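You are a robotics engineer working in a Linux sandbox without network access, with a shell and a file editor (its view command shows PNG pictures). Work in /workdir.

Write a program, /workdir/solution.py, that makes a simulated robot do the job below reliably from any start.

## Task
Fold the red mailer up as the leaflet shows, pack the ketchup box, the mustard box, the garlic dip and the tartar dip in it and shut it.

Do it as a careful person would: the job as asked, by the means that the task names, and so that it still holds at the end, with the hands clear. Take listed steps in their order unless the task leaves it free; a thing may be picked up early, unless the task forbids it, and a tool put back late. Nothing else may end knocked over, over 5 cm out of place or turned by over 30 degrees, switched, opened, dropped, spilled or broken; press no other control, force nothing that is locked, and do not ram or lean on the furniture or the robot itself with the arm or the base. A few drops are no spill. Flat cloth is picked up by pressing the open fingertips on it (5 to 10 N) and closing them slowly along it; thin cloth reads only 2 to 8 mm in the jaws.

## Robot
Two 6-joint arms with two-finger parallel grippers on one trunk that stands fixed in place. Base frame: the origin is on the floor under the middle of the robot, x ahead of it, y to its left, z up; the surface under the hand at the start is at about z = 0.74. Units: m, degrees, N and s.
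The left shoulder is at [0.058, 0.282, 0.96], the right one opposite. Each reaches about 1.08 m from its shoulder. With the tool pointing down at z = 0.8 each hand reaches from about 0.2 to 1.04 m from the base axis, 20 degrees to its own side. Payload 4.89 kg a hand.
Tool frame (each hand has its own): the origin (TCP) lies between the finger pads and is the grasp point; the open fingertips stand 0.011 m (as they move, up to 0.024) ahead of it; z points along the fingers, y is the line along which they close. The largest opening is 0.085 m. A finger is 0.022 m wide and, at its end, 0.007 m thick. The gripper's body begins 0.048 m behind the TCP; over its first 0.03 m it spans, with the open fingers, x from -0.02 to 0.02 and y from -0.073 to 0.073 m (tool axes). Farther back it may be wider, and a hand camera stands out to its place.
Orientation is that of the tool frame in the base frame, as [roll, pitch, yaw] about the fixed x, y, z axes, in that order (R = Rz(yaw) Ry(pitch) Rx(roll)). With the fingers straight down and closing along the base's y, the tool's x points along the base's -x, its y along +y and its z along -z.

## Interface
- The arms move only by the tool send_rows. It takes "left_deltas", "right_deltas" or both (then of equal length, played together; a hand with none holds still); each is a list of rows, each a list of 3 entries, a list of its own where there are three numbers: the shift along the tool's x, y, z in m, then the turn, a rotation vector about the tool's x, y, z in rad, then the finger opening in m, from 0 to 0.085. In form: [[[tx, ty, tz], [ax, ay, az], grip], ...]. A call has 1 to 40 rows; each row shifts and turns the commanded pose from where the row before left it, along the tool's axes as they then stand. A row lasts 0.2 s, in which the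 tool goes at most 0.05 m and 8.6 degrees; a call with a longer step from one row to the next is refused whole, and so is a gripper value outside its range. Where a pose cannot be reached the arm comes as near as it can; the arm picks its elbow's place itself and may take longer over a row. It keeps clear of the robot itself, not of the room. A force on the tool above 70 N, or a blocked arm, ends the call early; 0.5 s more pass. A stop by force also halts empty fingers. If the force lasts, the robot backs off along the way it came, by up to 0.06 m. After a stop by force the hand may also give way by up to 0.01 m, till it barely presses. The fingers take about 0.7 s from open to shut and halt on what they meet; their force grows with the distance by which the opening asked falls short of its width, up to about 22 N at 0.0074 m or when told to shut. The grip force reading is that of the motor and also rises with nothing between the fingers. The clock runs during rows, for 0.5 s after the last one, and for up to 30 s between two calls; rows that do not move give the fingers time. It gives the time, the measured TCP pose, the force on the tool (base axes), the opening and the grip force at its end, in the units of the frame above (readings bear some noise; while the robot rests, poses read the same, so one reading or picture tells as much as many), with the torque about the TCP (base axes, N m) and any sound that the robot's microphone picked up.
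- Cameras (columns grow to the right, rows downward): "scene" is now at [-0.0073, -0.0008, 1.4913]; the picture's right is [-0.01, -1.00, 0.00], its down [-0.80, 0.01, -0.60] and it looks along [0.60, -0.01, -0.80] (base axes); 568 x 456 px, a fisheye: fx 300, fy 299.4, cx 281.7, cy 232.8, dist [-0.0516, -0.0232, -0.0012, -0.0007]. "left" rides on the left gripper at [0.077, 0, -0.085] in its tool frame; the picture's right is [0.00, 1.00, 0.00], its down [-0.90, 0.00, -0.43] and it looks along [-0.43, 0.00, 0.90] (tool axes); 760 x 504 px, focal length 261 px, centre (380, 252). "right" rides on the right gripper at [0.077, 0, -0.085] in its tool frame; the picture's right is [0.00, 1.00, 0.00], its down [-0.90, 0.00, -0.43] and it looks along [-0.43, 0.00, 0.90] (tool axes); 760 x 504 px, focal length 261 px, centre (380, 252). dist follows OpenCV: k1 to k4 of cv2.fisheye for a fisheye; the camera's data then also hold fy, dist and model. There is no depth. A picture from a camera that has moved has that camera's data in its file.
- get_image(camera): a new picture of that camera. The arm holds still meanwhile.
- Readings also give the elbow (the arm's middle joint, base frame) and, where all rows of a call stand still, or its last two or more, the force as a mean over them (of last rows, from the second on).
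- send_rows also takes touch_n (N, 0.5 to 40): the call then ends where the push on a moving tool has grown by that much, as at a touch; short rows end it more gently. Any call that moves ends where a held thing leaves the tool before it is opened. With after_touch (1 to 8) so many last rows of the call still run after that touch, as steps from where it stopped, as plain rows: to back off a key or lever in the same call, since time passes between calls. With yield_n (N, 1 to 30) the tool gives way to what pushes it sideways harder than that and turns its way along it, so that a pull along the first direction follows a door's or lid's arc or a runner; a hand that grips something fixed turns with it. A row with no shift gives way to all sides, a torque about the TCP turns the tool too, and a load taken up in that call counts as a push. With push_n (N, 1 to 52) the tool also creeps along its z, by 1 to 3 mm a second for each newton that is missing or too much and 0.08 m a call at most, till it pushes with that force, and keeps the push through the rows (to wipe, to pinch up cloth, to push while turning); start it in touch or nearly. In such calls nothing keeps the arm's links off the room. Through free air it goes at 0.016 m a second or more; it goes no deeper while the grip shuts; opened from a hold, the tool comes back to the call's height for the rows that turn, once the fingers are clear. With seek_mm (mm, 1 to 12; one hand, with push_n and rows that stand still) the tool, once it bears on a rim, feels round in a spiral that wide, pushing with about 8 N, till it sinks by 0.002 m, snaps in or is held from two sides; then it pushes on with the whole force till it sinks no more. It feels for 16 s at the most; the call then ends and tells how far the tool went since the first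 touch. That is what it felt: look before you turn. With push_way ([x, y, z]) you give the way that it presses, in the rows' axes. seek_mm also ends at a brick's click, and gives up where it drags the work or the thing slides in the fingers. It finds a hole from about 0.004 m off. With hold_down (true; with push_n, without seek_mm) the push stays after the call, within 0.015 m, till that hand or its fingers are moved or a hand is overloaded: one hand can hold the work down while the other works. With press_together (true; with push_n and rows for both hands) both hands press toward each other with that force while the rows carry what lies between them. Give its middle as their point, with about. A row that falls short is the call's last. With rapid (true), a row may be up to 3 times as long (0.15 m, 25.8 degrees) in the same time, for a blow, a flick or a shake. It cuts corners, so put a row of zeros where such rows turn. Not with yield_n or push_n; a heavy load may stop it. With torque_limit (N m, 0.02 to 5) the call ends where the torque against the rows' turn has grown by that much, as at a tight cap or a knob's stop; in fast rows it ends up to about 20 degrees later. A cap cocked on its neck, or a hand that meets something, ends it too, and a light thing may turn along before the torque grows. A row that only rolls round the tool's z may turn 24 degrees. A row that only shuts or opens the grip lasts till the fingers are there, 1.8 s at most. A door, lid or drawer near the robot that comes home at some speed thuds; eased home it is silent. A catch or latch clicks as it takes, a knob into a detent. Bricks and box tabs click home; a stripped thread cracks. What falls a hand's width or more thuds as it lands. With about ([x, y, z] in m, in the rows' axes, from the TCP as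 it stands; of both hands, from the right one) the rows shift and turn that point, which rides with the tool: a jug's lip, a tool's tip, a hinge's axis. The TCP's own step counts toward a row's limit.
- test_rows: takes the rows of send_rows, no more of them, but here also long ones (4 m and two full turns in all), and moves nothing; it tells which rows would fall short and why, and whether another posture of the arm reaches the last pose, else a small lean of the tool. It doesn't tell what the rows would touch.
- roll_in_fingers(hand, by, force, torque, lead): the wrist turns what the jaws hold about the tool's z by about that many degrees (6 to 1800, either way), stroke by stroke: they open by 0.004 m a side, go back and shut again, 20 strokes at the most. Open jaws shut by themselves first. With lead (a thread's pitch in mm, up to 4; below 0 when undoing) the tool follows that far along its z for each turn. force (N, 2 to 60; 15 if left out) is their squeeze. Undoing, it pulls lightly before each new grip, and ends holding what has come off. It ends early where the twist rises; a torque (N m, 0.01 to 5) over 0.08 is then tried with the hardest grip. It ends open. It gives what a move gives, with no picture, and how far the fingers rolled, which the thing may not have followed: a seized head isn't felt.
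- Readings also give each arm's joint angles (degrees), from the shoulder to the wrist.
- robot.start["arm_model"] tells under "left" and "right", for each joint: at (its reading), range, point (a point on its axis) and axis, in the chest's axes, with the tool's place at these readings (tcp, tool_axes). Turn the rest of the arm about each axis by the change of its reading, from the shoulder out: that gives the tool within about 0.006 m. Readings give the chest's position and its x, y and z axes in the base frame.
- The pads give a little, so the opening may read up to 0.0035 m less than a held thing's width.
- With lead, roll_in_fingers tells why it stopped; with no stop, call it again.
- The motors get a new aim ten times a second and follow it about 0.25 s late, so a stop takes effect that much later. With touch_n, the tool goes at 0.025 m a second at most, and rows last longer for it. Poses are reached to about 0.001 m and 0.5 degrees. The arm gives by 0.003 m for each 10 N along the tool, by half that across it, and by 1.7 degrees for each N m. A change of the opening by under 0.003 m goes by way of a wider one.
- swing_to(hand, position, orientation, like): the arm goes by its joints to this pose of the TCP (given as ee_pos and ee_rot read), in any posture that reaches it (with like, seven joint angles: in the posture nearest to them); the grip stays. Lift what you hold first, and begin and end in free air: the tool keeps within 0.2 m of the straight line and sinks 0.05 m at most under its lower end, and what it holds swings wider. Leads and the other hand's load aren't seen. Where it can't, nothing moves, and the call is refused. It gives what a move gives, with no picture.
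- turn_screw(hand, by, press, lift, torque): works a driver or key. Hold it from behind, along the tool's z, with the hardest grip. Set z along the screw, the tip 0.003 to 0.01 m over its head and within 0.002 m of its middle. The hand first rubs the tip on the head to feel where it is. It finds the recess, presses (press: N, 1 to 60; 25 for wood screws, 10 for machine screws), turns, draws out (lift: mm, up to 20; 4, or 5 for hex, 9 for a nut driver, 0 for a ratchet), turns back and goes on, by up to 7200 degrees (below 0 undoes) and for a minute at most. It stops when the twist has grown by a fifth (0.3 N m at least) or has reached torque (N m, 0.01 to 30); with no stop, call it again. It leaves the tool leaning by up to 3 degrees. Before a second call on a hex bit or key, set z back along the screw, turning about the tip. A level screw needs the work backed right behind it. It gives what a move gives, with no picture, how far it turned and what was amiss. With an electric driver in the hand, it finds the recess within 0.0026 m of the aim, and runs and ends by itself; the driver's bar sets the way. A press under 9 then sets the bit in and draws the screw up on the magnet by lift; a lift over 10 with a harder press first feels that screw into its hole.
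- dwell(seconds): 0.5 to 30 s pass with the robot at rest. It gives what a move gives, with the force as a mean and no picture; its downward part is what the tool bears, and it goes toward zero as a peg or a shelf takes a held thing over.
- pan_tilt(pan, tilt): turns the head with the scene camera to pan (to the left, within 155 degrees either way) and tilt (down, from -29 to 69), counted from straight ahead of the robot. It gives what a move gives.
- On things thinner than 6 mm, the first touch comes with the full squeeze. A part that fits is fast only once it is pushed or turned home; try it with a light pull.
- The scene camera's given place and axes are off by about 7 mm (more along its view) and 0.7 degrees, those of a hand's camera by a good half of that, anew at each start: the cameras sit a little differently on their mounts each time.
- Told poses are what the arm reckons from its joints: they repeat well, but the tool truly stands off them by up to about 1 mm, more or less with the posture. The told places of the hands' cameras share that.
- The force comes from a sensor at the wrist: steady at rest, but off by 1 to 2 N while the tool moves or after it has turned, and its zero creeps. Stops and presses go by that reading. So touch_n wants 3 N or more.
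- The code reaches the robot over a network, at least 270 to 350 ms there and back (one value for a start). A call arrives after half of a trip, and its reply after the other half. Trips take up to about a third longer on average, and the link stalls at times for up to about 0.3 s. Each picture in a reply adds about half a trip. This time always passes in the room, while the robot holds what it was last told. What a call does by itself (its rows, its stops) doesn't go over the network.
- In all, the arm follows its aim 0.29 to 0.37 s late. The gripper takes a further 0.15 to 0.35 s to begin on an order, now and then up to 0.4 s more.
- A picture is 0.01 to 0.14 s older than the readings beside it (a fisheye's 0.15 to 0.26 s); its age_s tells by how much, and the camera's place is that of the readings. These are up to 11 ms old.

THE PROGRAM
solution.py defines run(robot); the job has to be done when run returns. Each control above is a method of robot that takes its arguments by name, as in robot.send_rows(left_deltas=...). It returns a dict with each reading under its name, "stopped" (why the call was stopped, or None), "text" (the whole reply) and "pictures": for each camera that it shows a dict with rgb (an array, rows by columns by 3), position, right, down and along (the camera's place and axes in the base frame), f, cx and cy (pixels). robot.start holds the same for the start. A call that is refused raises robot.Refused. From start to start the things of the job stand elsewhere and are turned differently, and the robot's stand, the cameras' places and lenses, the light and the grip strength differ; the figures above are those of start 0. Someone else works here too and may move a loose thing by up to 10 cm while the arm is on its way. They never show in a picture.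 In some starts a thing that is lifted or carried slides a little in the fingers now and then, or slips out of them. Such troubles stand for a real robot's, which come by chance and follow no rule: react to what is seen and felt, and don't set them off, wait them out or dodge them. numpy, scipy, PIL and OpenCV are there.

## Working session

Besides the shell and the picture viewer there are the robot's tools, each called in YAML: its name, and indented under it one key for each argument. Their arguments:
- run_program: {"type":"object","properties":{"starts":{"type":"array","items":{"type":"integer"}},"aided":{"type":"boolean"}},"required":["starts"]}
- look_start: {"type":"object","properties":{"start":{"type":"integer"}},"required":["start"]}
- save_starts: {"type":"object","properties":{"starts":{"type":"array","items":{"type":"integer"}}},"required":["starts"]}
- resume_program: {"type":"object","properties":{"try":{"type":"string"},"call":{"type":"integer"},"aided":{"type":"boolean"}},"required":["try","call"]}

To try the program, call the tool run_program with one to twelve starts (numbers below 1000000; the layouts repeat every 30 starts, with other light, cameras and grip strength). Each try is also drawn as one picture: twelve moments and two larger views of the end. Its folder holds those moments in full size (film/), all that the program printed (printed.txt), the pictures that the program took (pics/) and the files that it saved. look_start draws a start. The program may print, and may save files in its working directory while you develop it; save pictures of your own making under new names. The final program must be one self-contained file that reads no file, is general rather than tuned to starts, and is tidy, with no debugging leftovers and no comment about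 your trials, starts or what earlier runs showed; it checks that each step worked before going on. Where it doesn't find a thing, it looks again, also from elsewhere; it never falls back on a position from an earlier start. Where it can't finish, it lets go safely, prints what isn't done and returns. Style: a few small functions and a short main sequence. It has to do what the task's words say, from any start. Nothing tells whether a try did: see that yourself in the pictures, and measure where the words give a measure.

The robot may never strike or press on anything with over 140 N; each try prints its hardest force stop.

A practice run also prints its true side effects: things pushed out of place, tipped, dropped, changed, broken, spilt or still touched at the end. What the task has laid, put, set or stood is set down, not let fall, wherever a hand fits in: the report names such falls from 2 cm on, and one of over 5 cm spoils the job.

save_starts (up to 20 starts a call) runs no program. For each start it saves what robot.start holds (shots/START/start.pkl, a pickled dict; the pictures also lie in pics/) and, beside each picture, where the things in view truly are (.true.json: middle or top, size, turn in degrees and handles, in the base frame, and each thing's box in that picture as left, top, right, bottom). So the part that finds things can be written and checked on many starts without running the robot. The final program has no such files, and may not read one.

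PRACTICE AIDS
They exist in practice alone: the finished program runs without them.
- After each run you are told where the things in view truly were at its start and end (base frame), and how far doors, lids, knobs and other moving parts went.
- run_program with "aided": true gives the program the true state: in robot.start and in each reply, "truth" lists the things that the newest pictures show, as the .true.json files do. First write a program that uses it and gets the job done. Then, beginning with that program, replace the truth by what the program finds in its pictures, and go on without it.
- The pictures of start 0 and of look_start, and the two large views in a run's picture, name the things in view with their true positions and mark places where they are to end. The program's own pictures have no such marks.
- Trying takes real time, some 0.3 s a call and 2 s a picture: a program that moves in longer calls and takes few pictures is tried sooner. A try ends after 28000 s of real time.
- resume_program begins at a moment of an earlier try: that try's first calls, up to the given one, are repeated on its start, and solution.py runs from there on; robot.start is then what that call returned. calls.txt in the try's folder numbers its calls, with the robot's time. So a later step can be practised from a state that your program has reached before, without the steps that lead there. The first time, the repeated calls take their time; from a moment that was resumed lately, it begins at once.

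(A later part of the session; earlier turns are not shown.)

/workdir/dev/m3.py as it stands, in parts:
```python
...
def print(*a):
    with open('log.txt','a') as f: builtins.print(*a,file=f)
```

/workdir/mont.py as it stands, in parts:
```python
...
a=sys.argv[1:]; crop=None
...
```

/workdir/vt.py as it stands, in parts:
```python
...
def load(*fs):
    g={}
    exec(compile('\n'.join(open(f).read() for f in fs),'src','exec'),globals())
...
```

View /workdir/runs/080_start58/film.png

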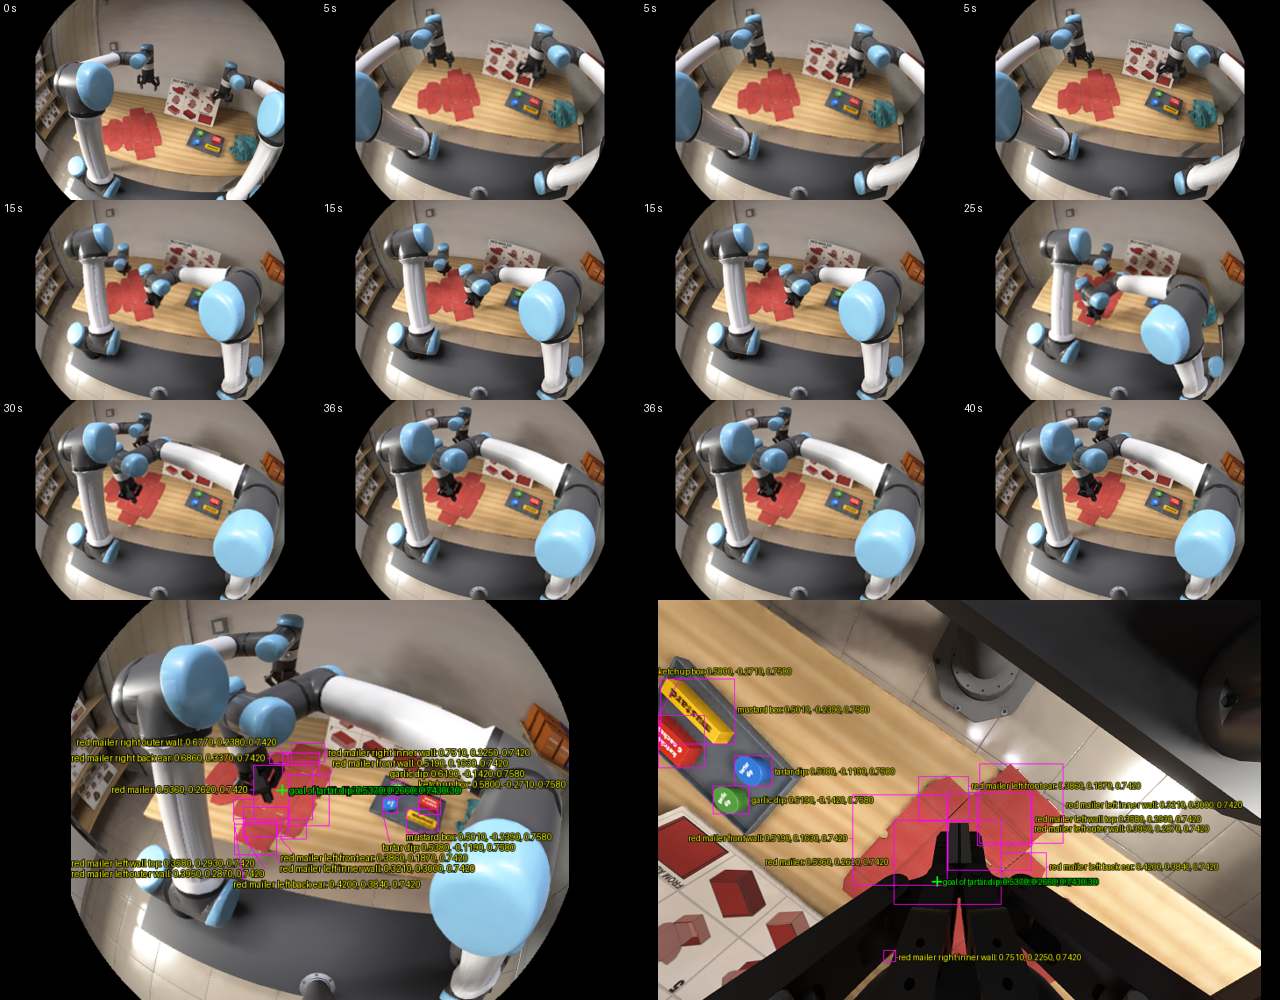

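```bash
cd /workdir && ls -d runs/*start28 runs/*start58; for d in runs/*start28; do echo $d; cut -c1-200 $d/log.txt | head -22; done; cat dry2.py
```

```text
runs/055_start28
runs/056_start28
runs/058_start28
runs/063_start28
runs/080_start58
runs/055_start28
#1 2s survey |l[480,330,299] w85 F[0,-1,0] |r[479,-130,300] w85 F[1,0,0] M=[570,299,741,117,0] gar=[619,-142,758,164,0] ket=[580,-271,758,-106,0] mus=[501,-239,758,-106,0] tar=[538,-119,758,164,0]
@@ #5 real13 [569.1,299.9,117.6]  ag0.98 err[-0.9,0.9,0.6] 
#6 13s slide_blank |l[92,-186,13] w0 F[2,1,2] |r[-91,186,13] w0 F[-3,0,-1] 
   confirm ag0.97 [0.4,-0.2,0.0]
#8 15s slide_blank |l[92,-186,1] w0 F[3,2,5] |r[-91,186,1] w0 F[-4,1,3] 
#9 17s slide_blank |l[82,-177,1] w0 F[5,0,6] |r[-82,176,1] w0 F[-6,2,4] 
#10 24s slide_blank |l[-119,-97,1] w0 F[6,0,9] |r[97,226,1] w0 F[-5,1,6] M=[519,259,741,60,0]
#11 26s slide_blank |l[-120,-106,119] w0 F[3,2,2] |r[100,233,119] w0 F[-2,-1,0] 
#12 30s slide_blank |l[86,191,13] w0 F[0,2,0] |r[-87,-192,13] w0 F[-1,-4,-1] 
   confirm ag0.97 [1.9,-2.0,1.4]
#14 33s slide_blank |l[87,191,0] w0 F[-1,1,4] |r[-88,-191,1] w0 F[-1,-4,-1] !!stopped in row 3 (left hand): the force on the tool passed its limit at 70 N (the readings are from after the stop); the c
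#15 34s recover |l[87,191,0] w0 F[-1,1,1] 
#16 37s recover |l[87,191,130] w0 F[-1,1,0] 
#17 38s recover |r[-87,-191,1] w0 F[-1,-3,-1] 
#18 41s recover |r[-87,-191,130] w0 F[-1,-2,-2] 
#19 46s survey |l[480,330,300] w85 F[-1,1,0] |r[481,-129,299] w85 F[1,0,0] 
@@ #23 real80 [518.5,258.3,60.2]  ag0.98 err[-0.5,-0.7,0.2] 
#24 58s slide_blank |l[87,191,14] w0 F[0,1,2] |r[-86,-191,13] w0 F[-1,-3,-2] 
   confirm ag0.97 [-0.1,-0.0,-0.0]
#26 60s slide_blank |l[87,192,1] w0 F[0,2,2] |r[-86,-191,1] w0 F[-1,-3,-1] !!stopped in row 3 (left hand): the force on the tool passed its limit at 70 N (the readings are from after the stop); the co
#27 62s recover |l[87,192,0] w0 F[-1,1,0] 
#28 64s recover |l[87,192,130] w0 F[0,2,0] 
runs/056_start28
#1 2s survey |l[480,330,299] w85 F[0,-1,0] |r[480,-130,300] w85 F[1,0,0] M=[570,299,741,117,0] gar=[619,-142,758,164,0] ket=[580,-271,758,-106,0] mus=[501,-239,758,-106,0] tar=[538,-119,758,164,0]
@@ #5 real11 [569.2,299.9,117.6]  ag0.98 err[-0.8,0.9,0.6] 
#6 13s slide_blank |l[85,-166,136] w8 F[-1,0,-1] |r[-119,201,141] w9 F[4,-1,2] !!right hand out of reach, approached as far as the arm can: row 18 (row 18: joint 6 at its end (1 is at the shoulder); s
#7 15s recover |l[85,-166,136] w20 F[-2,0,-1] 
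#8 17s recover |l[83,-164,187] w20 F[-1,1,-1] 
#9 18s recover |r[-120,201,141] w21 F[3,-1,3] 
#10 20s recover |r[-118,200,190] w21 F[3,-1,3] 
#11 25s survey |l[480,328,299] w85 F[1,0,0] |r[480,-131,300] w85 F[1,0,1] 
@@ #15 real37 [570.1,298.9,117.6]  ag0.98 err[0.1,-0.1,0.6] 
#16 36s slide_blank |l[86,-165,136] w8 F[-1,0,0] |r[-120,202,140] w8 F[3,-1,3] !!right hand out of reach, approached as far as the arm can: row 18 (row 18: joint 6 at its end (1 is at the shoulder); s
#17 37s recover |l[86,-165,136] w20 F[-1,0,0] 
#18 39s recover |l[84,-163,186] w20 F[-1,0,-1] 
#19 41s recover |r[-120,202,141] w20 F[3,-2,3] 
#20 43s recover |r[-118,201,191] w20 F[3,-1,2] 
** END lay_out: out of reach
real 49.02539253234863
runs/058_start28
#1 2s survey |l[480,330,299] w85 F[0,-1,0] |r[479,-130,300] w85 F[1,0,0] M=[570,299,741,117,0] gar=[619,-142,758,164,0] ket=[580,-271,758,-106,0] mus=[501,-239,758,-106,0] tar=[538,-119,758,164,0]
@@ #5 real13 [569.1,299.9,117.6]  ag0.98 err[-0.9,0.9,0.6] 
#6 14s slide_blank |l[91,-190,16] w0 F[3,3,3] |r[-91,190,16] w0 F[-1,0,-1] 
   confirm ag0.93 [0.3,-0.2,0.1]
#8 17s slide_blank |l[82,-181,3] w0 F[3,3,3] |r[-82,181,3] w0 F[-1,0,0] 
#9 24s slide_blank |l[-65,-146,3] w0 F[3,2,3] |r[37,240,3] w0 F[-1,0,0] M=[536,263,742,80,0]
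#10 26s slide_blank |l[-63,-158,123] w0 F[3,2,2] |r[36,252,122] w0 F[-1,0,-1] 
#12 28s slide_blank |l[89,-144,122] w0 F[1,3,3] |r[-85,149,122] w0 F[-1,0,0] !!stopped in row 4 (left hand): the arm was blocked (arm near the other arm) 
** #12 lay_out FAILED stopped in row 4 (left hand): the arm was blocked (arm near the other arm); the commanded pose is now the measured one
#13 29s recover |l[88,-144,122] w0 F[1,4,2] 
#14 31s recover |l[81,-138,172] w0 F[1,3,2] 
#15 32s let_go |l[81,-139,201] w0 F[0,3,2] 
#16 34s recover |r[-85,149,123] w0 F[-1,-2,0] 
#17 36s recover |r[-78,144,172] w0 F[0,-1,-1] 
#18 37s let_go |r[-78,144,202] w0 F[-1,0,-1] 
#19 42s survey |l[480,329,299] w85 F[0,0,0] |r[479,-131,300] w85 F[0,1,0] 
@@ #23 real75 [536.2,262.1,80.1]  ag0.98 err[0.2,-0.9,0.1] 
#24 53s slide_blank |l[92,190,16] w0 F[0,1,2] |r[-92,-188,16] w0 F[-2,-2,-2] 
   confirm ag0.97 [0.0,-0.1,-0.1]
#26 56s slide_blank |l[83,181,2] w0 F[2,3,5] |r[-83,-180,3] w0 F[-4,-3,2] 
#27 58s slide_blank |l[97,177,2] w0 F[1,2,2] |r[-103,-166,3] w0 F[-3,-1,0] !!stopped in row 7 (left hand): the force on the tool passed its limit at 70 N  M=[529,262,742,74,0]
** #27 lay_out FAILED stopped in row 7 (left hand): the force on the tool passed its limit at 70 N (the readings are from after the stop); the commanded pose is now the measured one
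runs/063_start28
#1 2s survey |l[480,330,299] w85 F[0,-1,0] |r[480,-130,300] w85 F[1,0,0] M=[570,299,741,117,0] gar=[619,-142,758,164,0] ket=[580,-271,758,-106,0] mus=[501,-239,758,-106,0] tar=[538,-119,758,164,0]
@@ #5 real12 [569.1,299.9,117.6]  ag0.98 err[-0.9,0.9,0.6] 
#6 13s slide_blank |l[55,-155,16] w0 F[2,2,3] |r[-55,154,17] w0 F[0,0,-1] 
   confirm ag0.91 [-0.1,-0.1,0.1]
#8 15s skim |l[55,-154,10] w0 F[4,2,3] |r[-55,154,11] w0 F[-1,0,-1] 
#9 16s skim |l[55,-155,5]z5.3 w0 F[4,4,10] |r[-55,154,6]z5.5 w0 F[-2,2,6] 
#10 20s skim |l[91,-190,3]z3.1 w0 F[3,2,3] |r[-91,191,3]z3.4 w0 F[-1,0,0] 
#11 27s slide_blank |l[-65,-146,3]z2.8 w0 F[3,2,3] |r[37,240,3]z2.9 w0 F[0,0,-1] M=[537,263,742,80,0]
#12 29s slide_blank |l[-64,-159,124] w0 F[3,2,2] |r[36,253,123] w0 F[-1,0,-1] 
#13 35s survey |l[481,330,300] w85 F[0,0,0] |r[479,-130,300] w85 F[1,0,1] 
@@ #17 real63 [536.7,262.2,80.1]  ag0.98 err[-0.3,-0.8,0.1] 
#18 46s slide_blank |l[55,154,16] w0 F[1,2,2] |r[-55,-153,17] w0 F[-2,-2,-2] 
   confirm ag0.95 [0.0,0.0,0.0]
#20 48s skim |l[55,154,10] w0 F[1,1,2] |r[-55,-153,10] w0 F[-2,-3,-2] 
#21 49s skim |l[55,154,5]z5.0 w0 F[1,3,10] |r[-55,-153,6]z5.5 w0 F[-4,-2,5] 
#22 52s skim |l[92,190,3]z3.5 w0 F[1,2,2] |r[-91,-189,4]z3.6 w0 F[-2,-2,-1] 
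#23 60s slide_blank |l[176,114,3]z2.9 w0 F[1,3,2] |r[-185,-51,4]z4.0 w0 F[-3,-2,-2] M=[509,267,741,40,0]
#24 62s slide_blank |l[189,115,123] w0 F[1,2,1] |r[-198,-52,124] w0 F[-2,-2,-2] 
#25 67s survey |l[481,330,301] w85 F[0,0,0] |r[479,-130,300] w85 F[2,0,0] 
@@ #29 real108 [508.8,266.6,40.6]  ag0.98 err[-0.2,-0.4,0.6] 
#30 76s slide_blank |l[56,154,17] w0 F[-2,2,2] |r[-55,-153,16] w0 F[0,-1,-1] 
   confirm ag0.97 [0.0,0.1,0.0]
"""dry run of the steps without vision: dry2.py starts ; writes /tmp/place_N.json"""
import sys,os,json,glob,numpy as np,dry
D=f'/tmp/dry{sys.argv[1]}'; os.makedirs(D,exist_ok=True); os.chdir(D)
src=''.join(open(f).read() for f in sorted(glob.glob('/workdir/src/*.py')))
WALL={0:932,1:924,2:892,3:976,4:888,5:900,6:964,7:888,8:900,9:1012,10:940,11:1020,12:924,13:880,14:1064,15:1052,16:1052,17:964,18:996,19:952,20:948,21:928,22:928,23:892,24:1020,25:900,26:892,27:932,28:990,29:1044}
def w(s,k,v):
    if not ('wall' in k or 'leaf' in k): return
    f=sys._getframe(); names=[]
    while f: names.append(f.f_code.co_name); f=f.f_back
    d=s.warn.setdefault(names[names.index('persist')-1],{}); d[k]=min(d.get(k,999),round(v*1000))
dry.Robot.w=w
for n in sys.argv[1:]:
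    G={'print':lambda *a:None}; exec(compile(src,'solution.py','exec'),G)
    T={t['name']:t for f in glob.glob(f'/workdir/shots/{n}/pics/*.true.json') for t in json.load(open(f))['things']}
    r=dry.Robot(n); r.wall=WALL[int(n)]/1e3; r.leaf=T.get('mailer leaflet'); r.warn={}
    G['read_mailer']=lambda v,s,e:{**s,**e}; G['confirm']=lambda *a:None; G['pack_sauces']=lambda rig:None
    sv=G['survey']; sl=G['slide_blank']; wp=G['work_place']; info={}
    def survey(rig):
        v=sv(rig); G['agreement']=lambda *a:1; G['fit']=lambda sh,v,st,*a:st; G['View']=lambda *a:v[0]; return v
    def slide(rig,goal,yaw):
        sl(rig,goal,yaw); x,y,_=goal-G['turn'](G['UP'],yaw)@G['BALANCE']; G['search']=lambda sh,v,st,*a:{**st,'x':x,'y':y,'yaw':yaw}
    def place(v,b):
        p=wp(v,b); info.update(start=[round(float(b[k])) for k in('x','y','yaw')],place=[int(p[0]),int(p[1])]); return p
    G.update(survey=survey,slide_blank=slide,work_place=place)
    G['run'](r); json.dump(info,open(f'/tmp/place_{n}.json','w'))
    print(n,info['start'],info['place'],' '.join(f'{k}{v}' for k,v in r.warn.items()).replace("'",'').replace(': ',''),flush=True)
```

```bash
cd /workdir && grep -n -A60 'found' runs/080_start64/log.txt | cut -c1-220 | head -60; ls runs/080_start64/pics | tail -30
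```

```text
206:   found [317,-242,768,121] ag0.93 err[1.0,-1.0,-0.4,0.4]
207-#236 517s pick |r[-140,-465,47] w65 F[3,0,3] ket=[350,-259,758,121,0]
208-** #237 pack FAILED it has been moved
209-#238 519s recover |l[-64,172,199] w0 F[1,0,-1] ket=[383,-276,758,122,0]
210-#239 521s recover |r[-140,-464,50] w77 F[3,0,3] 
211-#240 522s recover |r[-145,-458,99] w77 F[3,-1,1] 
212-#241 524s let_go |r[-145,-458,129] w77 F[2,-1,2] 
213-#242 526s look |l[-65,172,199] w0 F[1,0,0] |r[-64,-171,200] w77 F[1,0,0] 
214-@@ #244 real1040 [461.2,220.8,-0.4] FW93 BW86 L-18 TF38 LFE85 LBE85 LOW89 LWT87 LIW93 RFE85 RBE85 ROW89 RWT87 RIW93 ag0.94 err[1.2,-1.2,-0.4] FW+7 LFE-4 LBE-5 RFE-4 RBE-5
215-packed False ketchup box
216-#245 530s find_sauce |r[2,-402,279] w85 F[0,0,1] 
217-#247 533s find_sauce |r[2,-542,278] w85 F[0,1,0] 
218-#249 535s find_sauce |r[-108,-473,278] w85 F[0,0,0] 
219:   found [384,-277,770,122] ag0.94 err[1.3,-1.0,1.9,-0.5]
220-#252 540s pick |r[-72,-500,47] w65 F[2,-1,1] 
221-#254 542s pick |r[-71,-500,39] w65 F[3,-1,1] 
222-#255 543s lower |r[-71,-500,31] w65 F[0,0,0] TOUCH 
223-** #255 pack FAILED something is in the way of the fingers
224-#256 544s recover |l[-65,172,199] w0 F[0,-1,-1] 
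225-#257 546s recover |r[-71,-499,34] w77 F[0,0,0] 
226-#258 548s recover |r[-76,-492,83] w77 F[0,0,0] 
227-#259 549s let_go |r[-76,-492,115] w77 F[0,0,0] 
228-#260 552s look |l[-65,170,200] w0 F[0,-1,-1] |r[-66,-169,198] w77 F[-3,1,-1] 
229-@@ #262 real1085 [461.3,220.6,-0.4] FW93 BW86 L-18 TF38 LFE85 LBE85 LOW89 LWT87 LIW93 RFE85 RBE85 ROW89 RWT87 RIW93 ag0.95 err[1.3,-1.4,-0.4] FW+8 LFE-4 LBE-5 RFE-4 RBE-5
230-packed False ketchup box
231-#263 556s find_sauce |r[0,-399,280] w85 F[-2,1,-1] 
232-#265 558s find_sauce |r[0,-539,280] w85 F[-3,2,-1] 
233-#267 561s find_sauce |r[-110,-469,280] w85 F[-2,1,-1] 
234:   found [384,-277,770,122] ag0.94 err[1.4,-1.0,2.5,-0.5]
235-#270 566s pick |r[-74,-498,50] w65 F[1,0,1] 
236-#272 567s pick |r[-74,-499,40] w65 F[0,-1,0] 
237-#273 569s lower |r[-74,-499,31] w65 F[0,-1,0] TOUCH 
238-** #273 pack FAILED something is in the way of the fingers
239-#274 570s recover |l[-65,170,200] w0 F[0,0,0] 
240-#275 572s recover |r[-74,-498,35] w77 F[0,0,-1] 
241-#276 574s recover |r[-78,-490,84] w77 F[0,0,0] 
242-#277 575s let_go |r[-78,-491,115] w77 F[0,0,0] 
243-#278 578s look |l[-65,170,200] w0 F[0,0,-1] |r[-66,-169,199] w77 F[-3,0,-2] 
244-@@ #280 real1128 [461.1,220.7,-0.4] FW93 BW85 L-18 TF38 LFE85 LBE85 LOW89 LWT87 LIW93 RFE86 RBE85 ROW89 RWT87 RIW93 ag0.95 err[1.1,-1.3,-0.4] FW+8 LFE-4 LBE-5 RFE-4 RBE-5
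245-packed False ketchup box
246-#281 580s recover |l[-65,170,200] w0 F[0,0,-1] 
247-#282 582s recover |r[-66,-170,199] w77 F[-3,0,-2] 
280_right.json
280_right.png
286_left.json
286_left.png
287_right.json
287_right.png
289_right.json
289_right.png
292_right.json
292_right.png
294_right.json
294_right.png
297_right.json
297_right.png
305_left.json
305_left.png
306_right.json
306_right.png
308_right.json
308_right.png
310_right.json
310_right.png
313_right.json
313_right.png
316_right.json
316_right.png
324_left.json
324_left.png
325_right.json
325_right.png
```

```bash
cd /workdir && cat mont.py; python3 -c "
from PIL import Image
d='runs/080_start64/pics/'
ims=[Image.open(d+f) for f in ('313_right.png','316_right.png')]
W=Image.new('RGB',(1520,504))
for i,m in enumerate(ims): W.paste(m,(760*i,0))
W.save('pics/a.png')"; grep -h 'ket=\|mus=\|gar=\|tar=' runs/080_start64/log.txt | cut -c1-250 | head -5; python3 -c "
import json,glob
for t in json.load(open(glob.glob('shots/4/pics/*scene.true.json')[0]))['things']:
    if 'mailer ' not in t['name']: print(t)"
```

```text
import sys,glob,os
from PIL import Image,ImageDraw
# usage: mont.py run cols scale pattern... [crop=l,t,r,b]
a=sys.argv[1:]; crop=None
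if a[-1].startswith('crop='): crop=tuple(map(int,a.pop()[5:].split(',')))
d=sorted(glob.glob('runs/*'),key=lambda x:int(x[5:].split('_')[0]))[-1] if a[0]=='last' else (glob.glob(f'runs/{a[0]}')+glob.glob(f'runs/{a[0]}_*'))[0]
fs=[f for p in a[3:] for f in sorted(glob.glob(f'{d}/{p}' if '/' in p or p.endswith('png') else f'{d}/pics/{p}.png')) if '/000_' not in f]
cols=int(a[1]); sc=float(a[2]); ims=[]
for f in fs:
    im=Image.open(f).convert('RGB')
    if crop: im=im.crop(crop)
    im=im.resize((int(im.width*sc),int(im.height*sc)),Image.LANCZOS); ImageDraw.Draw(im).text((3,3),os.path.basename(f),fill=(255,255,0)); ims.append(im)
w=max(i.width for i in ims);h=max(i.height for i in ims)
W=Image.new('RGB',(w*min(cols,len(ims)),h*((len(ims)+cols-1)//cols)))
for i,im in enumerate(ims): W.paste(im,(w*(i%cols),h*(i//cols)))
W.save('pics/a.png'); print(W.size,len(ims))
#1 3s survey |l[479,330,300] w85 F[0,0,0] |r[479,-129,300] w85 F[0,0,0] M=[420,186,741,-24,0] gar=[385,-357,758,31,0] ket=[316,-241,758,121,0] mus=[394,-205,758,121,0] tar=[456,-313,758,31,0]
#236 517s pick |r[-140,-465,47] w65 F[3,0,3] ket=[350,-259,758,121,0]
#238 519s recover |l[-64,172,199] w0 F[1,0,-1] ket=[383,-276,758,122,0]
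{'name': 'red mailer', 'centre': [0.42, 0.186, 0.741], 'size': [0.216, 0.133, 0.003], 'yaw': -114.0, 'tilt': 0, 'foot_top_z': [0.74, 0.743], 'box': [107, 210, 172, 262]}
{'name': 'ketchup box', 'centre': [0.316, -0.241, 0.758], 'size': [0.075, 0.05, 0.02], 'yaw': 121.0, 'tilt': 0, 'foot_top_z': [0.748, 0.768], 'box': [269, 175, 297, 206]}
{'name': 'mustard box', 'centre': [0.394, -0.205, 0.758], 'size': [0.11, 0.028, 0.021], 'yaw': 121.0, 'tilt': 0, 'foot_top_z': [0.748, 0.769], 'box': [244, 159, 272, 195]}
{'name': 'garlic dip', 'centre': [0.385, -0.357, 0.758], 'size': [0.052, 0.052, 0.021], 'yaw': 31.0, 'tilt': 0, 'foot_top_z': [0.748, 0.769], 'box': [297, 148, 314, 165]}
{'name': 'tartar dip', 'centre': [0.456, -0.313, 0.758], 'size': [0.052, 0.052, 0.021], 'yaw': 31.0, 'tilt': 0, 'foot_top_z': [0.748, 0.769], 'box': [272, 137, 289, 154]}
{'name': 'teal t-shirt', 'centre': [0.412, -0.619, 0.784], 'corners': [[0.289, -0.609, 0.775], [0.443, -0.742, 0.748], [0.56, -0.597, 0.741], [0.419, -0.478, 0.749]], 'top_z': 0.857, 'own_corners': [[0.423, -0.688, 0.741], [0.419, -0.478, 0.749], [0.473, -0.565, 0.741], [0.462, -0.604, 0.741]], 'lies_open': 0.14, 'neck': [0.484, -0.549, 0.741], 'box': [325, 89, 363, 145]}
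```

View /workdir/pics/a.png

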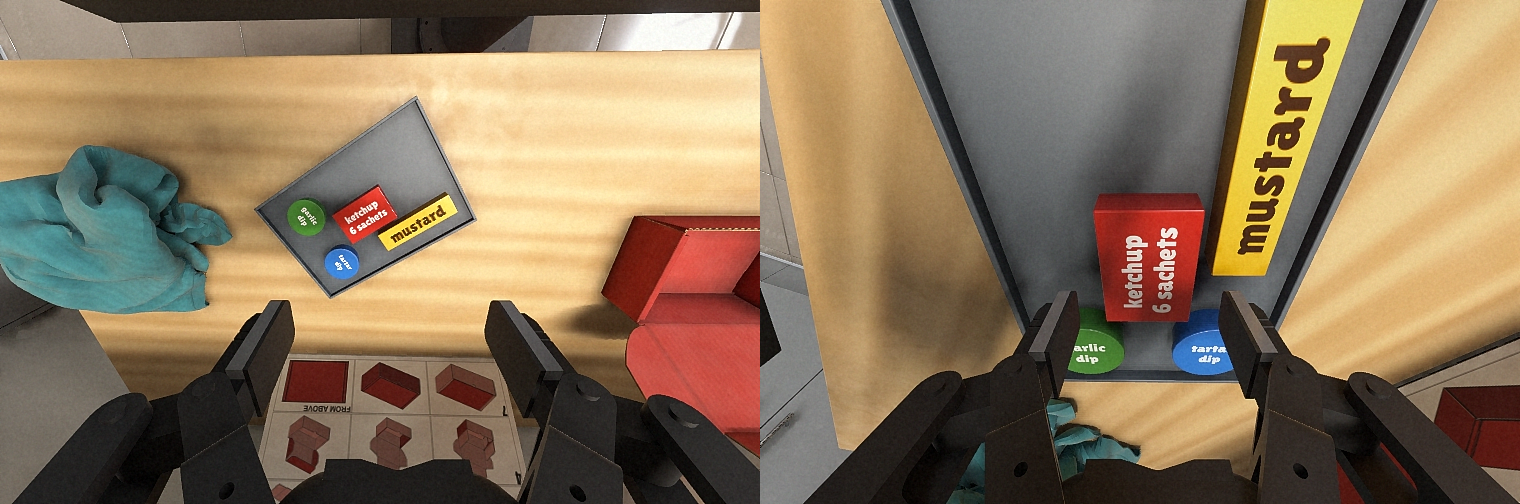

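```bash
cd /workdir && for d in runs/05[3-9]_* runs/06[0-9]_* runs/07[0-9]_* runs/080_*; do [ -f $d/log.txt ] || continue; grep -H -B2 -A1 'pack FAILED' $d/log.txt | grep -v '^--' | grep -e 'ket=\|mus=\|gar=\|tar=' -e FAILED | sed 's/runs.//; s/.log.txt//' | cut -c1-190 | head -6; done | head -90; grep -h slippage runs/07[078]_*/log.txt runs/080_*/log.txt | awk '$2!=$4' | head -20
```

```text
055_start5-#94 169s pick |r[-131,-430,50] w67 F[0,0,0] tar=[357,-120,758,-139,0]
055_start5:** #95 pack FAILED it has been moved
055_start5-#96 171s recover |l[40,170,200] w85 F[0,0,0] tar=[393,-135,758,-138,0]
055_start8-#45 93s pack |r[-6,-321,48] w0 F[1,0,0] !!stopped in row 10 (right hand): the held thing left the tool; the commanded pose is now the measured one gar=[577,-234,758,96,0] ket=[442
055_start8:** #45 pack FAILED stopped in row 10 (right hand): the held thing left the tool; the commanded pose is now the measured one
056_start10-#61 117s pick |r[50,-472,51] w43 F[1,0,-4] mus=[569,-170,758,-105,0]
056_start10:** #62 pack FAILED it has been moved
058_start16-#197 476s pick |r[-26,-508,49] w65 F[0,0,0] ket=[511,-249,758,1,0]
058_start16:** #198 pack FAILED it has been moved
058_start16-#199 478s recover |l[-32,172,201] w0 F[0,0,0] ket=[487,-252,758,2,0]
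058_start8-#246 533s pick |r[-43,-496,50] w65 F[0,0,1] ket=[493,-236,758,-172,0]
058_start8:** #247 pack FAILED it has been moved
058_start8-#248 535s recover |l[-27,172,199] w0 F[0,0,0] ket=[498,-234,758,-171,0]
058_start8-#289 604s pick |r[-35,-412,16] w28 F[0,0,0] mus=[444,-165,758,-174,0]
058_start8-#290 607s pack |r[-19,-318,63] w0 F[0,0,-1] !!stopped in row 8 (right hand): the held thing left the tool mus=[450,-136,758,-173,0]
058_start8:** #290 pack FAILED stopped in row 8 (right hand): the held thing left the tool; the commanded pose is now the measured one
063_start10-#277 584s pack |r[119,-269,59] w0 F[0,1,0] !!stopped in row 9 (right hand): the held thing left the tool gar=[612,-44,758,149,0]
063_start10:** #277 pack FAILED stopped in row 9 (right hand): the held thing left the tool; the commanded pose is now the measured one
063_start13:** #271 pack FAILED out of reach
063_start13:** #290 pack FAILED out of reach
063_start13:** #309 pack FAILED out of reach
063_start27:** #218 pack FAILED out of reach
063_start27:** #232 pack FAILED out of reach
063_start27:** #244 pack FAILED out of reach
063_start5-#314 650s set_down |r[-204,-371,17] w59 F[0,0,0] tar=[303,-114,758,-146,0]
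063_start5:** #315 pack FAILED the mailer has been moved
077_start37:** #258 pack FAILED it has been moved
077_start39:** #317 pack FAILED the mailer has been moved
077_start39:** #343 pack FAILED the mailer has been moved
077_start39:** #369 pack FAILED the mailer has been moved
077_start45-#307 630s pick |r[38,-497,51] w66 F[0,0,-1] gar=[541,-278,758,128,0]
077_start45:** #308 pack FAILED it has been moved
077_start45-#309 632s recover |l[-37,170,200] w0 F[-1,1,0] gar=[513,-287,758,128,0]
077_start49-#307 654s pack |r[4,-194,63] w0 F[0,0,0] !!stopped in row 16 (right hand): the held thing left the tool tar=[491,55,750,78,0]
077_start49:** #307 pack FAILED stopped in row 16 (right hand): the held thing left the tool; the commanded pose is now the measured one
077_start49-#320 672s pick |r[5,-255,35] w67 F[0,0,0] tar=[542,74,750,77,0]
077_start49:** #321 pack FAILED it has been moved
077_start49-#322 674s recover |l[-27,169,200] w0 F[0,0,0] tar=[553,78,750,76,0]
078_start50-#262 549s pick |r[-123,-496,13] w50 F[1,0,1] ket=[361,-283,758,-176,0]
078_start50-#263 551s pack |r[-87,-409,58] w0 F[1,1,0] !!stopped in row 8 (right hand): the held thing left the tool ket=[363,-271,758,180,0]
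078_start50:** #263 pack FAILED stopped in row 8 (right hand): the held thing left the tool; the commanded pose is now the measured one
078_start53-#289 604s pick |r[-32,-469,50] w66 F[0,0,0] gar=[406,-196,758,46,0]
078_start53:** #290 pack FAILED it has been moved
078_start53-#291 606s recover |l[-65,170,200] w0 F[1,0,0] gar=[388,-170,758,47,0]
078_start56:** #278 pack FAILED stopped in row 14 (right hand): the force on the tool passed its limit at 70 N (the readings are from after the stop); the commanded pose is now the measured 
078_start56-#369 751s pick |r[16,-386,53] w67 F[0,0,0] tar=[476,-128,758,102,0]
078_start56:** #370 pack FAILED it has been moved
078_start56-#371 753s recover |l[-65,171,200] w0 F[1,0,0] tar=[433,-149,758,104,0]
080_start60:** #242 pack FAILED held thing left
080_start60-#261 534s pick |r[2,-154,42] w65 F[0,1,-1] M=[457,223,741,3,0] ket=[441,50,750,-177,0]
080_start60:** #262 pack FAILED it has been moved
080_start60-#263 535s recover |l[-65,172,200] w0 F[0,1,0] ket=[408,28,750,-177,0]
080_start61:** #247 pack FAILED held thing left
080_start61-** #272 find_sauce FAILED it is not in sight
080_start61:** #272 pack FAILED it is not in sight
080_start61-** #295 find_sauce FAILED it is not in sight
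080_start61:** #295 pack FAILED it is not in sight
080_start62:** #239 pack FAILED held thing left
080_start62-** #264 find_sauce FAILED it is not in sight
080_start62:** #264 pack FAILED it is not in sight
080_start62-** #287 find_sauce FAILED it is not in sight
080_start62:** #287 pack FAILED it is not in sight
080_start63-#238 530s move |r[-21,-423,57] w0 F[-1,0,-1] !!stopped in row 8 (right hand): the held thing left the tool ket=[490,-275,758,152,0]
080_start63:** #238 pack FAILED stopped in row 8 (right hand): the held thing left the tool; the commanded pose is now the measured one
080_start64-#236 517s pick |r[-140,-465,47] w65 F[3,0,3] ket=[350,-259,758,121,0]
080_start64:** #237 pack FAILED it has been moved
080_start64-#238 519s recover |l[-64,172,199] w0 F[1,0,-1] ket=[383,-276,758,122,0]
080_start64:** #255 pack FAILED something is in the way of the fingers
080_start64:** #273 pack FAILED something is in the way of the fingers
080_start66:** #261 pack FAILED held thing left
080_start67:** #269 pack FAILED held thing left
080_start67-#318 650s pick |r[-149,-375,48] w67 F[0,0,-1] tar=[392,-135,758,-177,0]
080_start67:** #319 pack FAILED it has been moved
080_start67-#320 652s recover |l[-65,170,200] w0 F[0,0,0] tar=[415,-144,758,-176,0]
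080_start69:** #296 pack FAILED held thing left
080_start69:** #312 pack FAILED it has been moved
080_start69:** #326 pack FAILED it has been moved
080_start71:** #290 pack FAILED held thing left
080_start72:** #291 pack FAILED held thing left
080_start75-#257 566s pick |r[-107,-481,49] w44 F[1,-1,-2] mus=[505,-288,758,-142,0]
080_start75:** #258 pack FAILED it has been moved
080_start75-#259 568s recover |l[-65,171,200] w0 F[0,0,0] mus=[513,-292,758,-142,0]
080_start75:** #329 pack FAILED held thing left
   slippage [-0.6,0.0,3.4] -> [2.4,-0.0,-2.8]
   slippage [-0.3,-0.0,-1.4] -> [-3.8,0.0,5.2]
   slippage [-0.6,0.0,3.3] -> [3.5,0.0,-2.6]
   slippage [-0.6,0.0,3.4] -> [1.1,0.0,-2.5]
   slippage [-0.6,0.0,3.4] -> [3.1,-0.0,-1.6]
   slippage [-0.6,-0.0,3.4] -> [2.8,-0.0,-1.9]
   slippage [-0.6,-0.0,3.3] -> [3.1,-0.0,-1.5]
   slippage [-0.6,0.0,3.4] -> [2.3,-0.0,-2.7]
```

```bash
cd /workdir && for s in 60 61 62 69; do echo == $s; grep -A22 -m1 'dropped' runs/080_start$s/log.txt | cut -c1-170 | grep -v 'recover\|let_go' | head -16; done; ls runs/080_start61/pics | grep png | sed -n '/^25/,$p' | head -14 | tr '\n' ' '; ls runs/080_start62/pics | grep png | sed -n '/^24/,$p' | head -6| tr '\n' ' ';  ls runs/080_start60/pics | grep png | sed -n '/^24/,$p' | head -14| tr '\n' ' '
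```

```text
== 60
** dropped
** #242 pack FAILED held thing left
#247 517s look |l[-65,172,200] w0 F[0,1,0] |r[-66,-171,200] w0 F[0,1,-1] 
@@ #249 real1015 [457.5,219.2,3.1] FW86 BW85 L-18 TF38 LFE85 LBE85 LOW90 LWT87 LIW93 RFE84 RBE84 ROW88 RWT87 RIW93 ag0.90 err[0.5,-0.8,0.1] LFE-5 LBE-4 RFE-5 RBE-5
packed False ketchup box
#250 521s find_sauce |r[-2,-401,280] w85 F[-1,1,0] 
#252 523s find_sauce |r[-2,-542,280] w85 F[-1,1,-1] 
#254 525s find_sauce |r[-112,-471,279] w85 F[0,0,-1] 
#256 528s find_sauce |r[-92,-301,279] w85 F[0,0,0] 
#258 530s find_sauce |r[-1,-191,280] w85 F[-1,0,0] 
   found [468,67,763,183] ag0.91 err[-0.2,-1.1,3.1,0.3]
#261 534s pick |r[2,-154,42] w65 F[0,1,-1] M=[457,223,741,3,0] ket=[441,50,750,-177,0]
** #262 pack FAILED it has been moved
#267 541s look |l[-65,172,200] w0 F[0,1,0] |r[-66,-171,200] w77 F[0,0,-1] 
@@ #269 real1056 [457.6,226.8,2.4] FW85 BW85 L-18 TF38 LFE85 LBE85 LOW90 LWT87 LIW93 RFE85 RBE84 ROW89 RWT87 RIW93 ag0.92 err[0.6,-1.2,0.4] LFE-5 LBE-4 RFE-5 RBE-5 RWT+3
== 61
** dropped
** #247 pack FAILED held thing left
#252 560s look |l[-64,172,201] w0 F[0,1,0] |r[-64,-170,201] w0 F[0,1,1] 
@@ #254 real1091 [471.4,307.7,2.5] FW85 BW85 L-17 TF38 LFE84 LBE87 LOW90 LWT87 LIW93 RFE84 RBE84 ROW89 RWT87 RIW93 ag0.92 err[2.4,0.7,-0.5] LFE-5 LWT+5 LIW-4 RFE-6 RBE-5 
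packed False ketchup box
#255 564s find_sauce |r[2,-400,280] w85 F[0,1,1] 
#257 567s find_sauce |r[2,-540,280] w85 F[-1,1,1] 
#259 569s find_sauce |r[-108,-471,280] w85 F[1,1,1] 
#261 572s find_sauce |r[-88,-300,280] w85 F[0,0,0] 
#263 575s find_sauce |r[1,-190,281] w85 F[0,1,0] 
#265 578s find_sauce |r[0,-50,281] w85 F[1,0,1] 
#267 581s find_sauce |r[112,-329,280] w85 F[0,1,0] 
#269 584s find_sauce |r[113,-469,280] w85 F[0,1,0] 
#271 588s find_sauce |r[33,-680,280] w85 F[1,1,0] 
** #272 find_sauce FAILED it is not in sight
** #272 pack FAILED it is not in sight
== 62
** dropped
** #239 pack FAILED held thing left
#244 531s look |l[-64,171,199] w0 F[0,0,0] |r[-64,-172,200] w0 F[1,1,-2] 
@@ #246 real984 [460.0,220.6,1.7] FW85 BW85 L-19 TF38 LFE84 LBE85 LOW89 LWT87 LIW93 RFE84 RBE84 ROW89 RWT87 RIW93 ag0.95 err[1.0,-0.4,-0.3] LFE-6 LBE-4 RFE-6 RBE-5
packed False ketchup box
#247 535s find_sauce |r[-1,-403,280] w85 F[0,1,-2] 
#249 537s find_sauce |r[-1,-543,280] w85 F[1,0,-2] 
#251 540s find_sauce |r[-111,-473,280] w85 F[1,0,-2] 
#253 542s find_sauce |r[-90,-303,280] w85 F[0,0,-1] 
#255 545s find_sauce |r[0,-192,280] w85 F[0,0,-1] 
#257 548s find_sauce |r[1,-52,280] w85 F[0,-1,-2] 
#259 552s find_sauce |r[109,-334,281] w85 F[0,0,-1] 
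#261 555s find_sauce |r[109,-473,281] w85 F[0,1,-2] 
#263 558s find_sauce |r[28,-682,281] w85 F[0,0,-2] 
** #264 find_sauce FAILED it is not in sight
** #264 pack FAILED it is not in sight
== 69
** dropped
** #296 pack FAILED held thing left
#301 614s look |l[-65,170,200] w0 F[0,0,0] |r[-66,-170,200] w0 F[1,0,0] 
@@ #303 real1156 [508.4,225.2,2.1] FW85 BW85 L-18 TF38 LFE84 LBE87 LOW90 LWT88 LIW93 RFE84 RBE84 ROW89 RWT85 RIW93 ag0.94 err[0.4,1.2,0.1] LFE-5 LBE-3 RFE-5 RBE-5
packed False garlic dip
#304 618s find_sauce |r[-2,-400,281] w85 F[0,0,0] 
#306 620s find_sauce |r[-3,-540,281] w85 F[0,0,0] 
#308 622s find_sauce |r[-112,-469,281] w85 F[1,0,0] 
   found [528,92,753,87] ag0.81 err[2.5,8.3,-8.1,-51.7]
#311 627s pick |r[16,-133,87] w67 F[-2,-1,1] 
** #312 pack FAILED it has been moved
#317 636s look |l[-65,169,200] w0 F[0,0,0] |r[-66,-169,200] w80 F[1,0,0] 
@@ #319 real1193 [508.4,225.2,2.2] FW85 BW85 L-18 TF38 LFE84 LBE87 LOW90 LWT88 LIW93 RFE84 RBE84 ROW89 RWT85 RIW93 ag0.94 err[0.4,1.2,0.2] LFE-5 LBE-3 RFE-5 RBE-5
packed False garlic dip
#320 640s find_sauce |r[-2,-399,281] w84 F[0,0,0] 
255_left.png 256_right.png 258_right.png 263_left.png 264_right.png 266_left.png 272_left.png 273_right.png 275_right.png 277_right.png 279_right.png 282_right.png 296_left.png 297_right.png 248_left.png 249_right.png 251_right.png 257_left.png 258_right.png 260_left.png 
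```

```bash
cd /workdir && cat vt.py; for s in 61 62 69; do ls runs/080_start$s/pics | grep png | tr '\n' ' ' | sed 's/_right.png/r/g; s/_left.png/l/g'; echo; done
python3 - <<'E'
import pickle,cv2,numpy as np
from PIL import Image
ims=[]
for f in ('runs/080_start60/look269.pkl','runs/080_start61/look254.pkl','runs/080_start62/look246.pkl','runs/080_start69/look303.pkl'):
    p=pickle.load(open(f,'rb'))
    ims.append(np.hstack([cv2.imdecode(c['rgb'],1)[60:400,(20 if n=='left' else 340):(420 if n=='left' else 740)] for n,c in p[0]]))
Image.fromarray(np.vstack([np.hstack(ims[:2]),np.hstack(ims[2:])])).save('pics/a.png')
E
```

```text
import pickle,json,glob,numpy as np,cv2,sys
def load(*fs):
    g={}
    exec(compile('\n'.join(open(f).read() for f in fs),'src','exec'),globals())
def start(n):
    s=pickle.load(open(f'shots/{n}/start.pkl','rb'))
    T={}
    for f in glob.glob(f'shots/{n}/pics/*.true.json'):
        for t in json.load(open(f))['things']: T[t['name']]=t
    m=T['red mailer']
    return s,T,dict(x=m['centre'][0]*1e3,y=m['centre'][1]*1e3,z=743.,yaw=m['yaw']+90,**{k:0. for k in CREASES})
def draw(view,shape,st,im=None):
    im=np.ascontiguousarray(view.camera['rgb'][...,::-1]) if im is None else im
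    i,f,p,n=view.contour(shape,st); o=view.edge_offsets(shape,p,n,2.5)
    for q,d in zip(p,o): cv2.circle(im,tuple(np.int32(q*4)),4,(0,255,0) if np.isfinite(d) else (255,0,0),-1,cv2.LINE_AA,2)
    return im
def pic(path,mounts):
    c=json.load(open(path+'.json')); c['rgb']=cv2.imread(path+'.png')[...,::-1].copy()
    return View(path.split('_')[-1],c,mounts)
def states(run):
    return [eval(l) for l in open(run+'/states.txt')]
000l 000r 000_scene.png 003_scene.png 004l 005r 008_scene.png 016_scene.png 017l 018r 021l 022r 025l 026r 029l 030r 031_scene.png 033l 051l 052r 055l 072l 073r 076r 092l 093r 095r 106l 107r 110l 123l 124r 126r 140l 141r 143l 158l 159r 161l 172l 173r 175l 196l 197r 200r 214l 215r 217r 227l 228r 230r 255l 256r 258r 263l 264r 266l 272l 273r 275r 277r 279r 282r 296l 297r 299r 301r 303r 305r 307r 309r 312r 314r 316r 320l 321r 323r 325r 327r 329r 331r 334r 336r 338r 340r 344l 345r 
000l 000r 000_scene.png 003_scene.png 004l 005r 008_scene.png 016_scene.png 017l 018r 021l 022r 025l 026r 028l 030r 031_scene.png 033l 051l 052r 055l 072l 073r 076r 090l 091r 094r 105l 106r 108l 122l 123r 125r 139l 140r 142l 156l 157r 159l 169l 170r 173l 193l 194r 196r 211l 212r 214r 224l 225r 227r 248l 249r 251r 257l 258r 260l 265l 266r 268r 270r 273r 287l 288r 290r 293r 295r 297r 299r 301r 303r 305r 307r 312l 313r 315r 317r 319r 321r 323r 325r 327r 329r 332r 336l 337r 
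000l 000r 000_scene.png 003_scene.png 004l 005r 008_scene.png 016_scene.png 017l 018r 021l 022r 025l 026r 028l 029r 031_scene.png 033l 050l 051r 054l 071l 072r 075r 091l 092r 094r 110l 111r 113l 127l 128r 130r 144l 145r 147l 161l 162r 164l 174l 175r 178l 202l 203r 206r 219l 220r 222r 232l 233r 235r 258l 259r 261r 267l 268r 270l 275l 276r 278r 280r 284r 290l 291r 298l 299r 302r 304r 307r 313l 314r 322l 323r 329r 331r 334r 348l 349r 351r 353r 355r 358r 365l 366r 368r 370r 373r 379l 380r 
```

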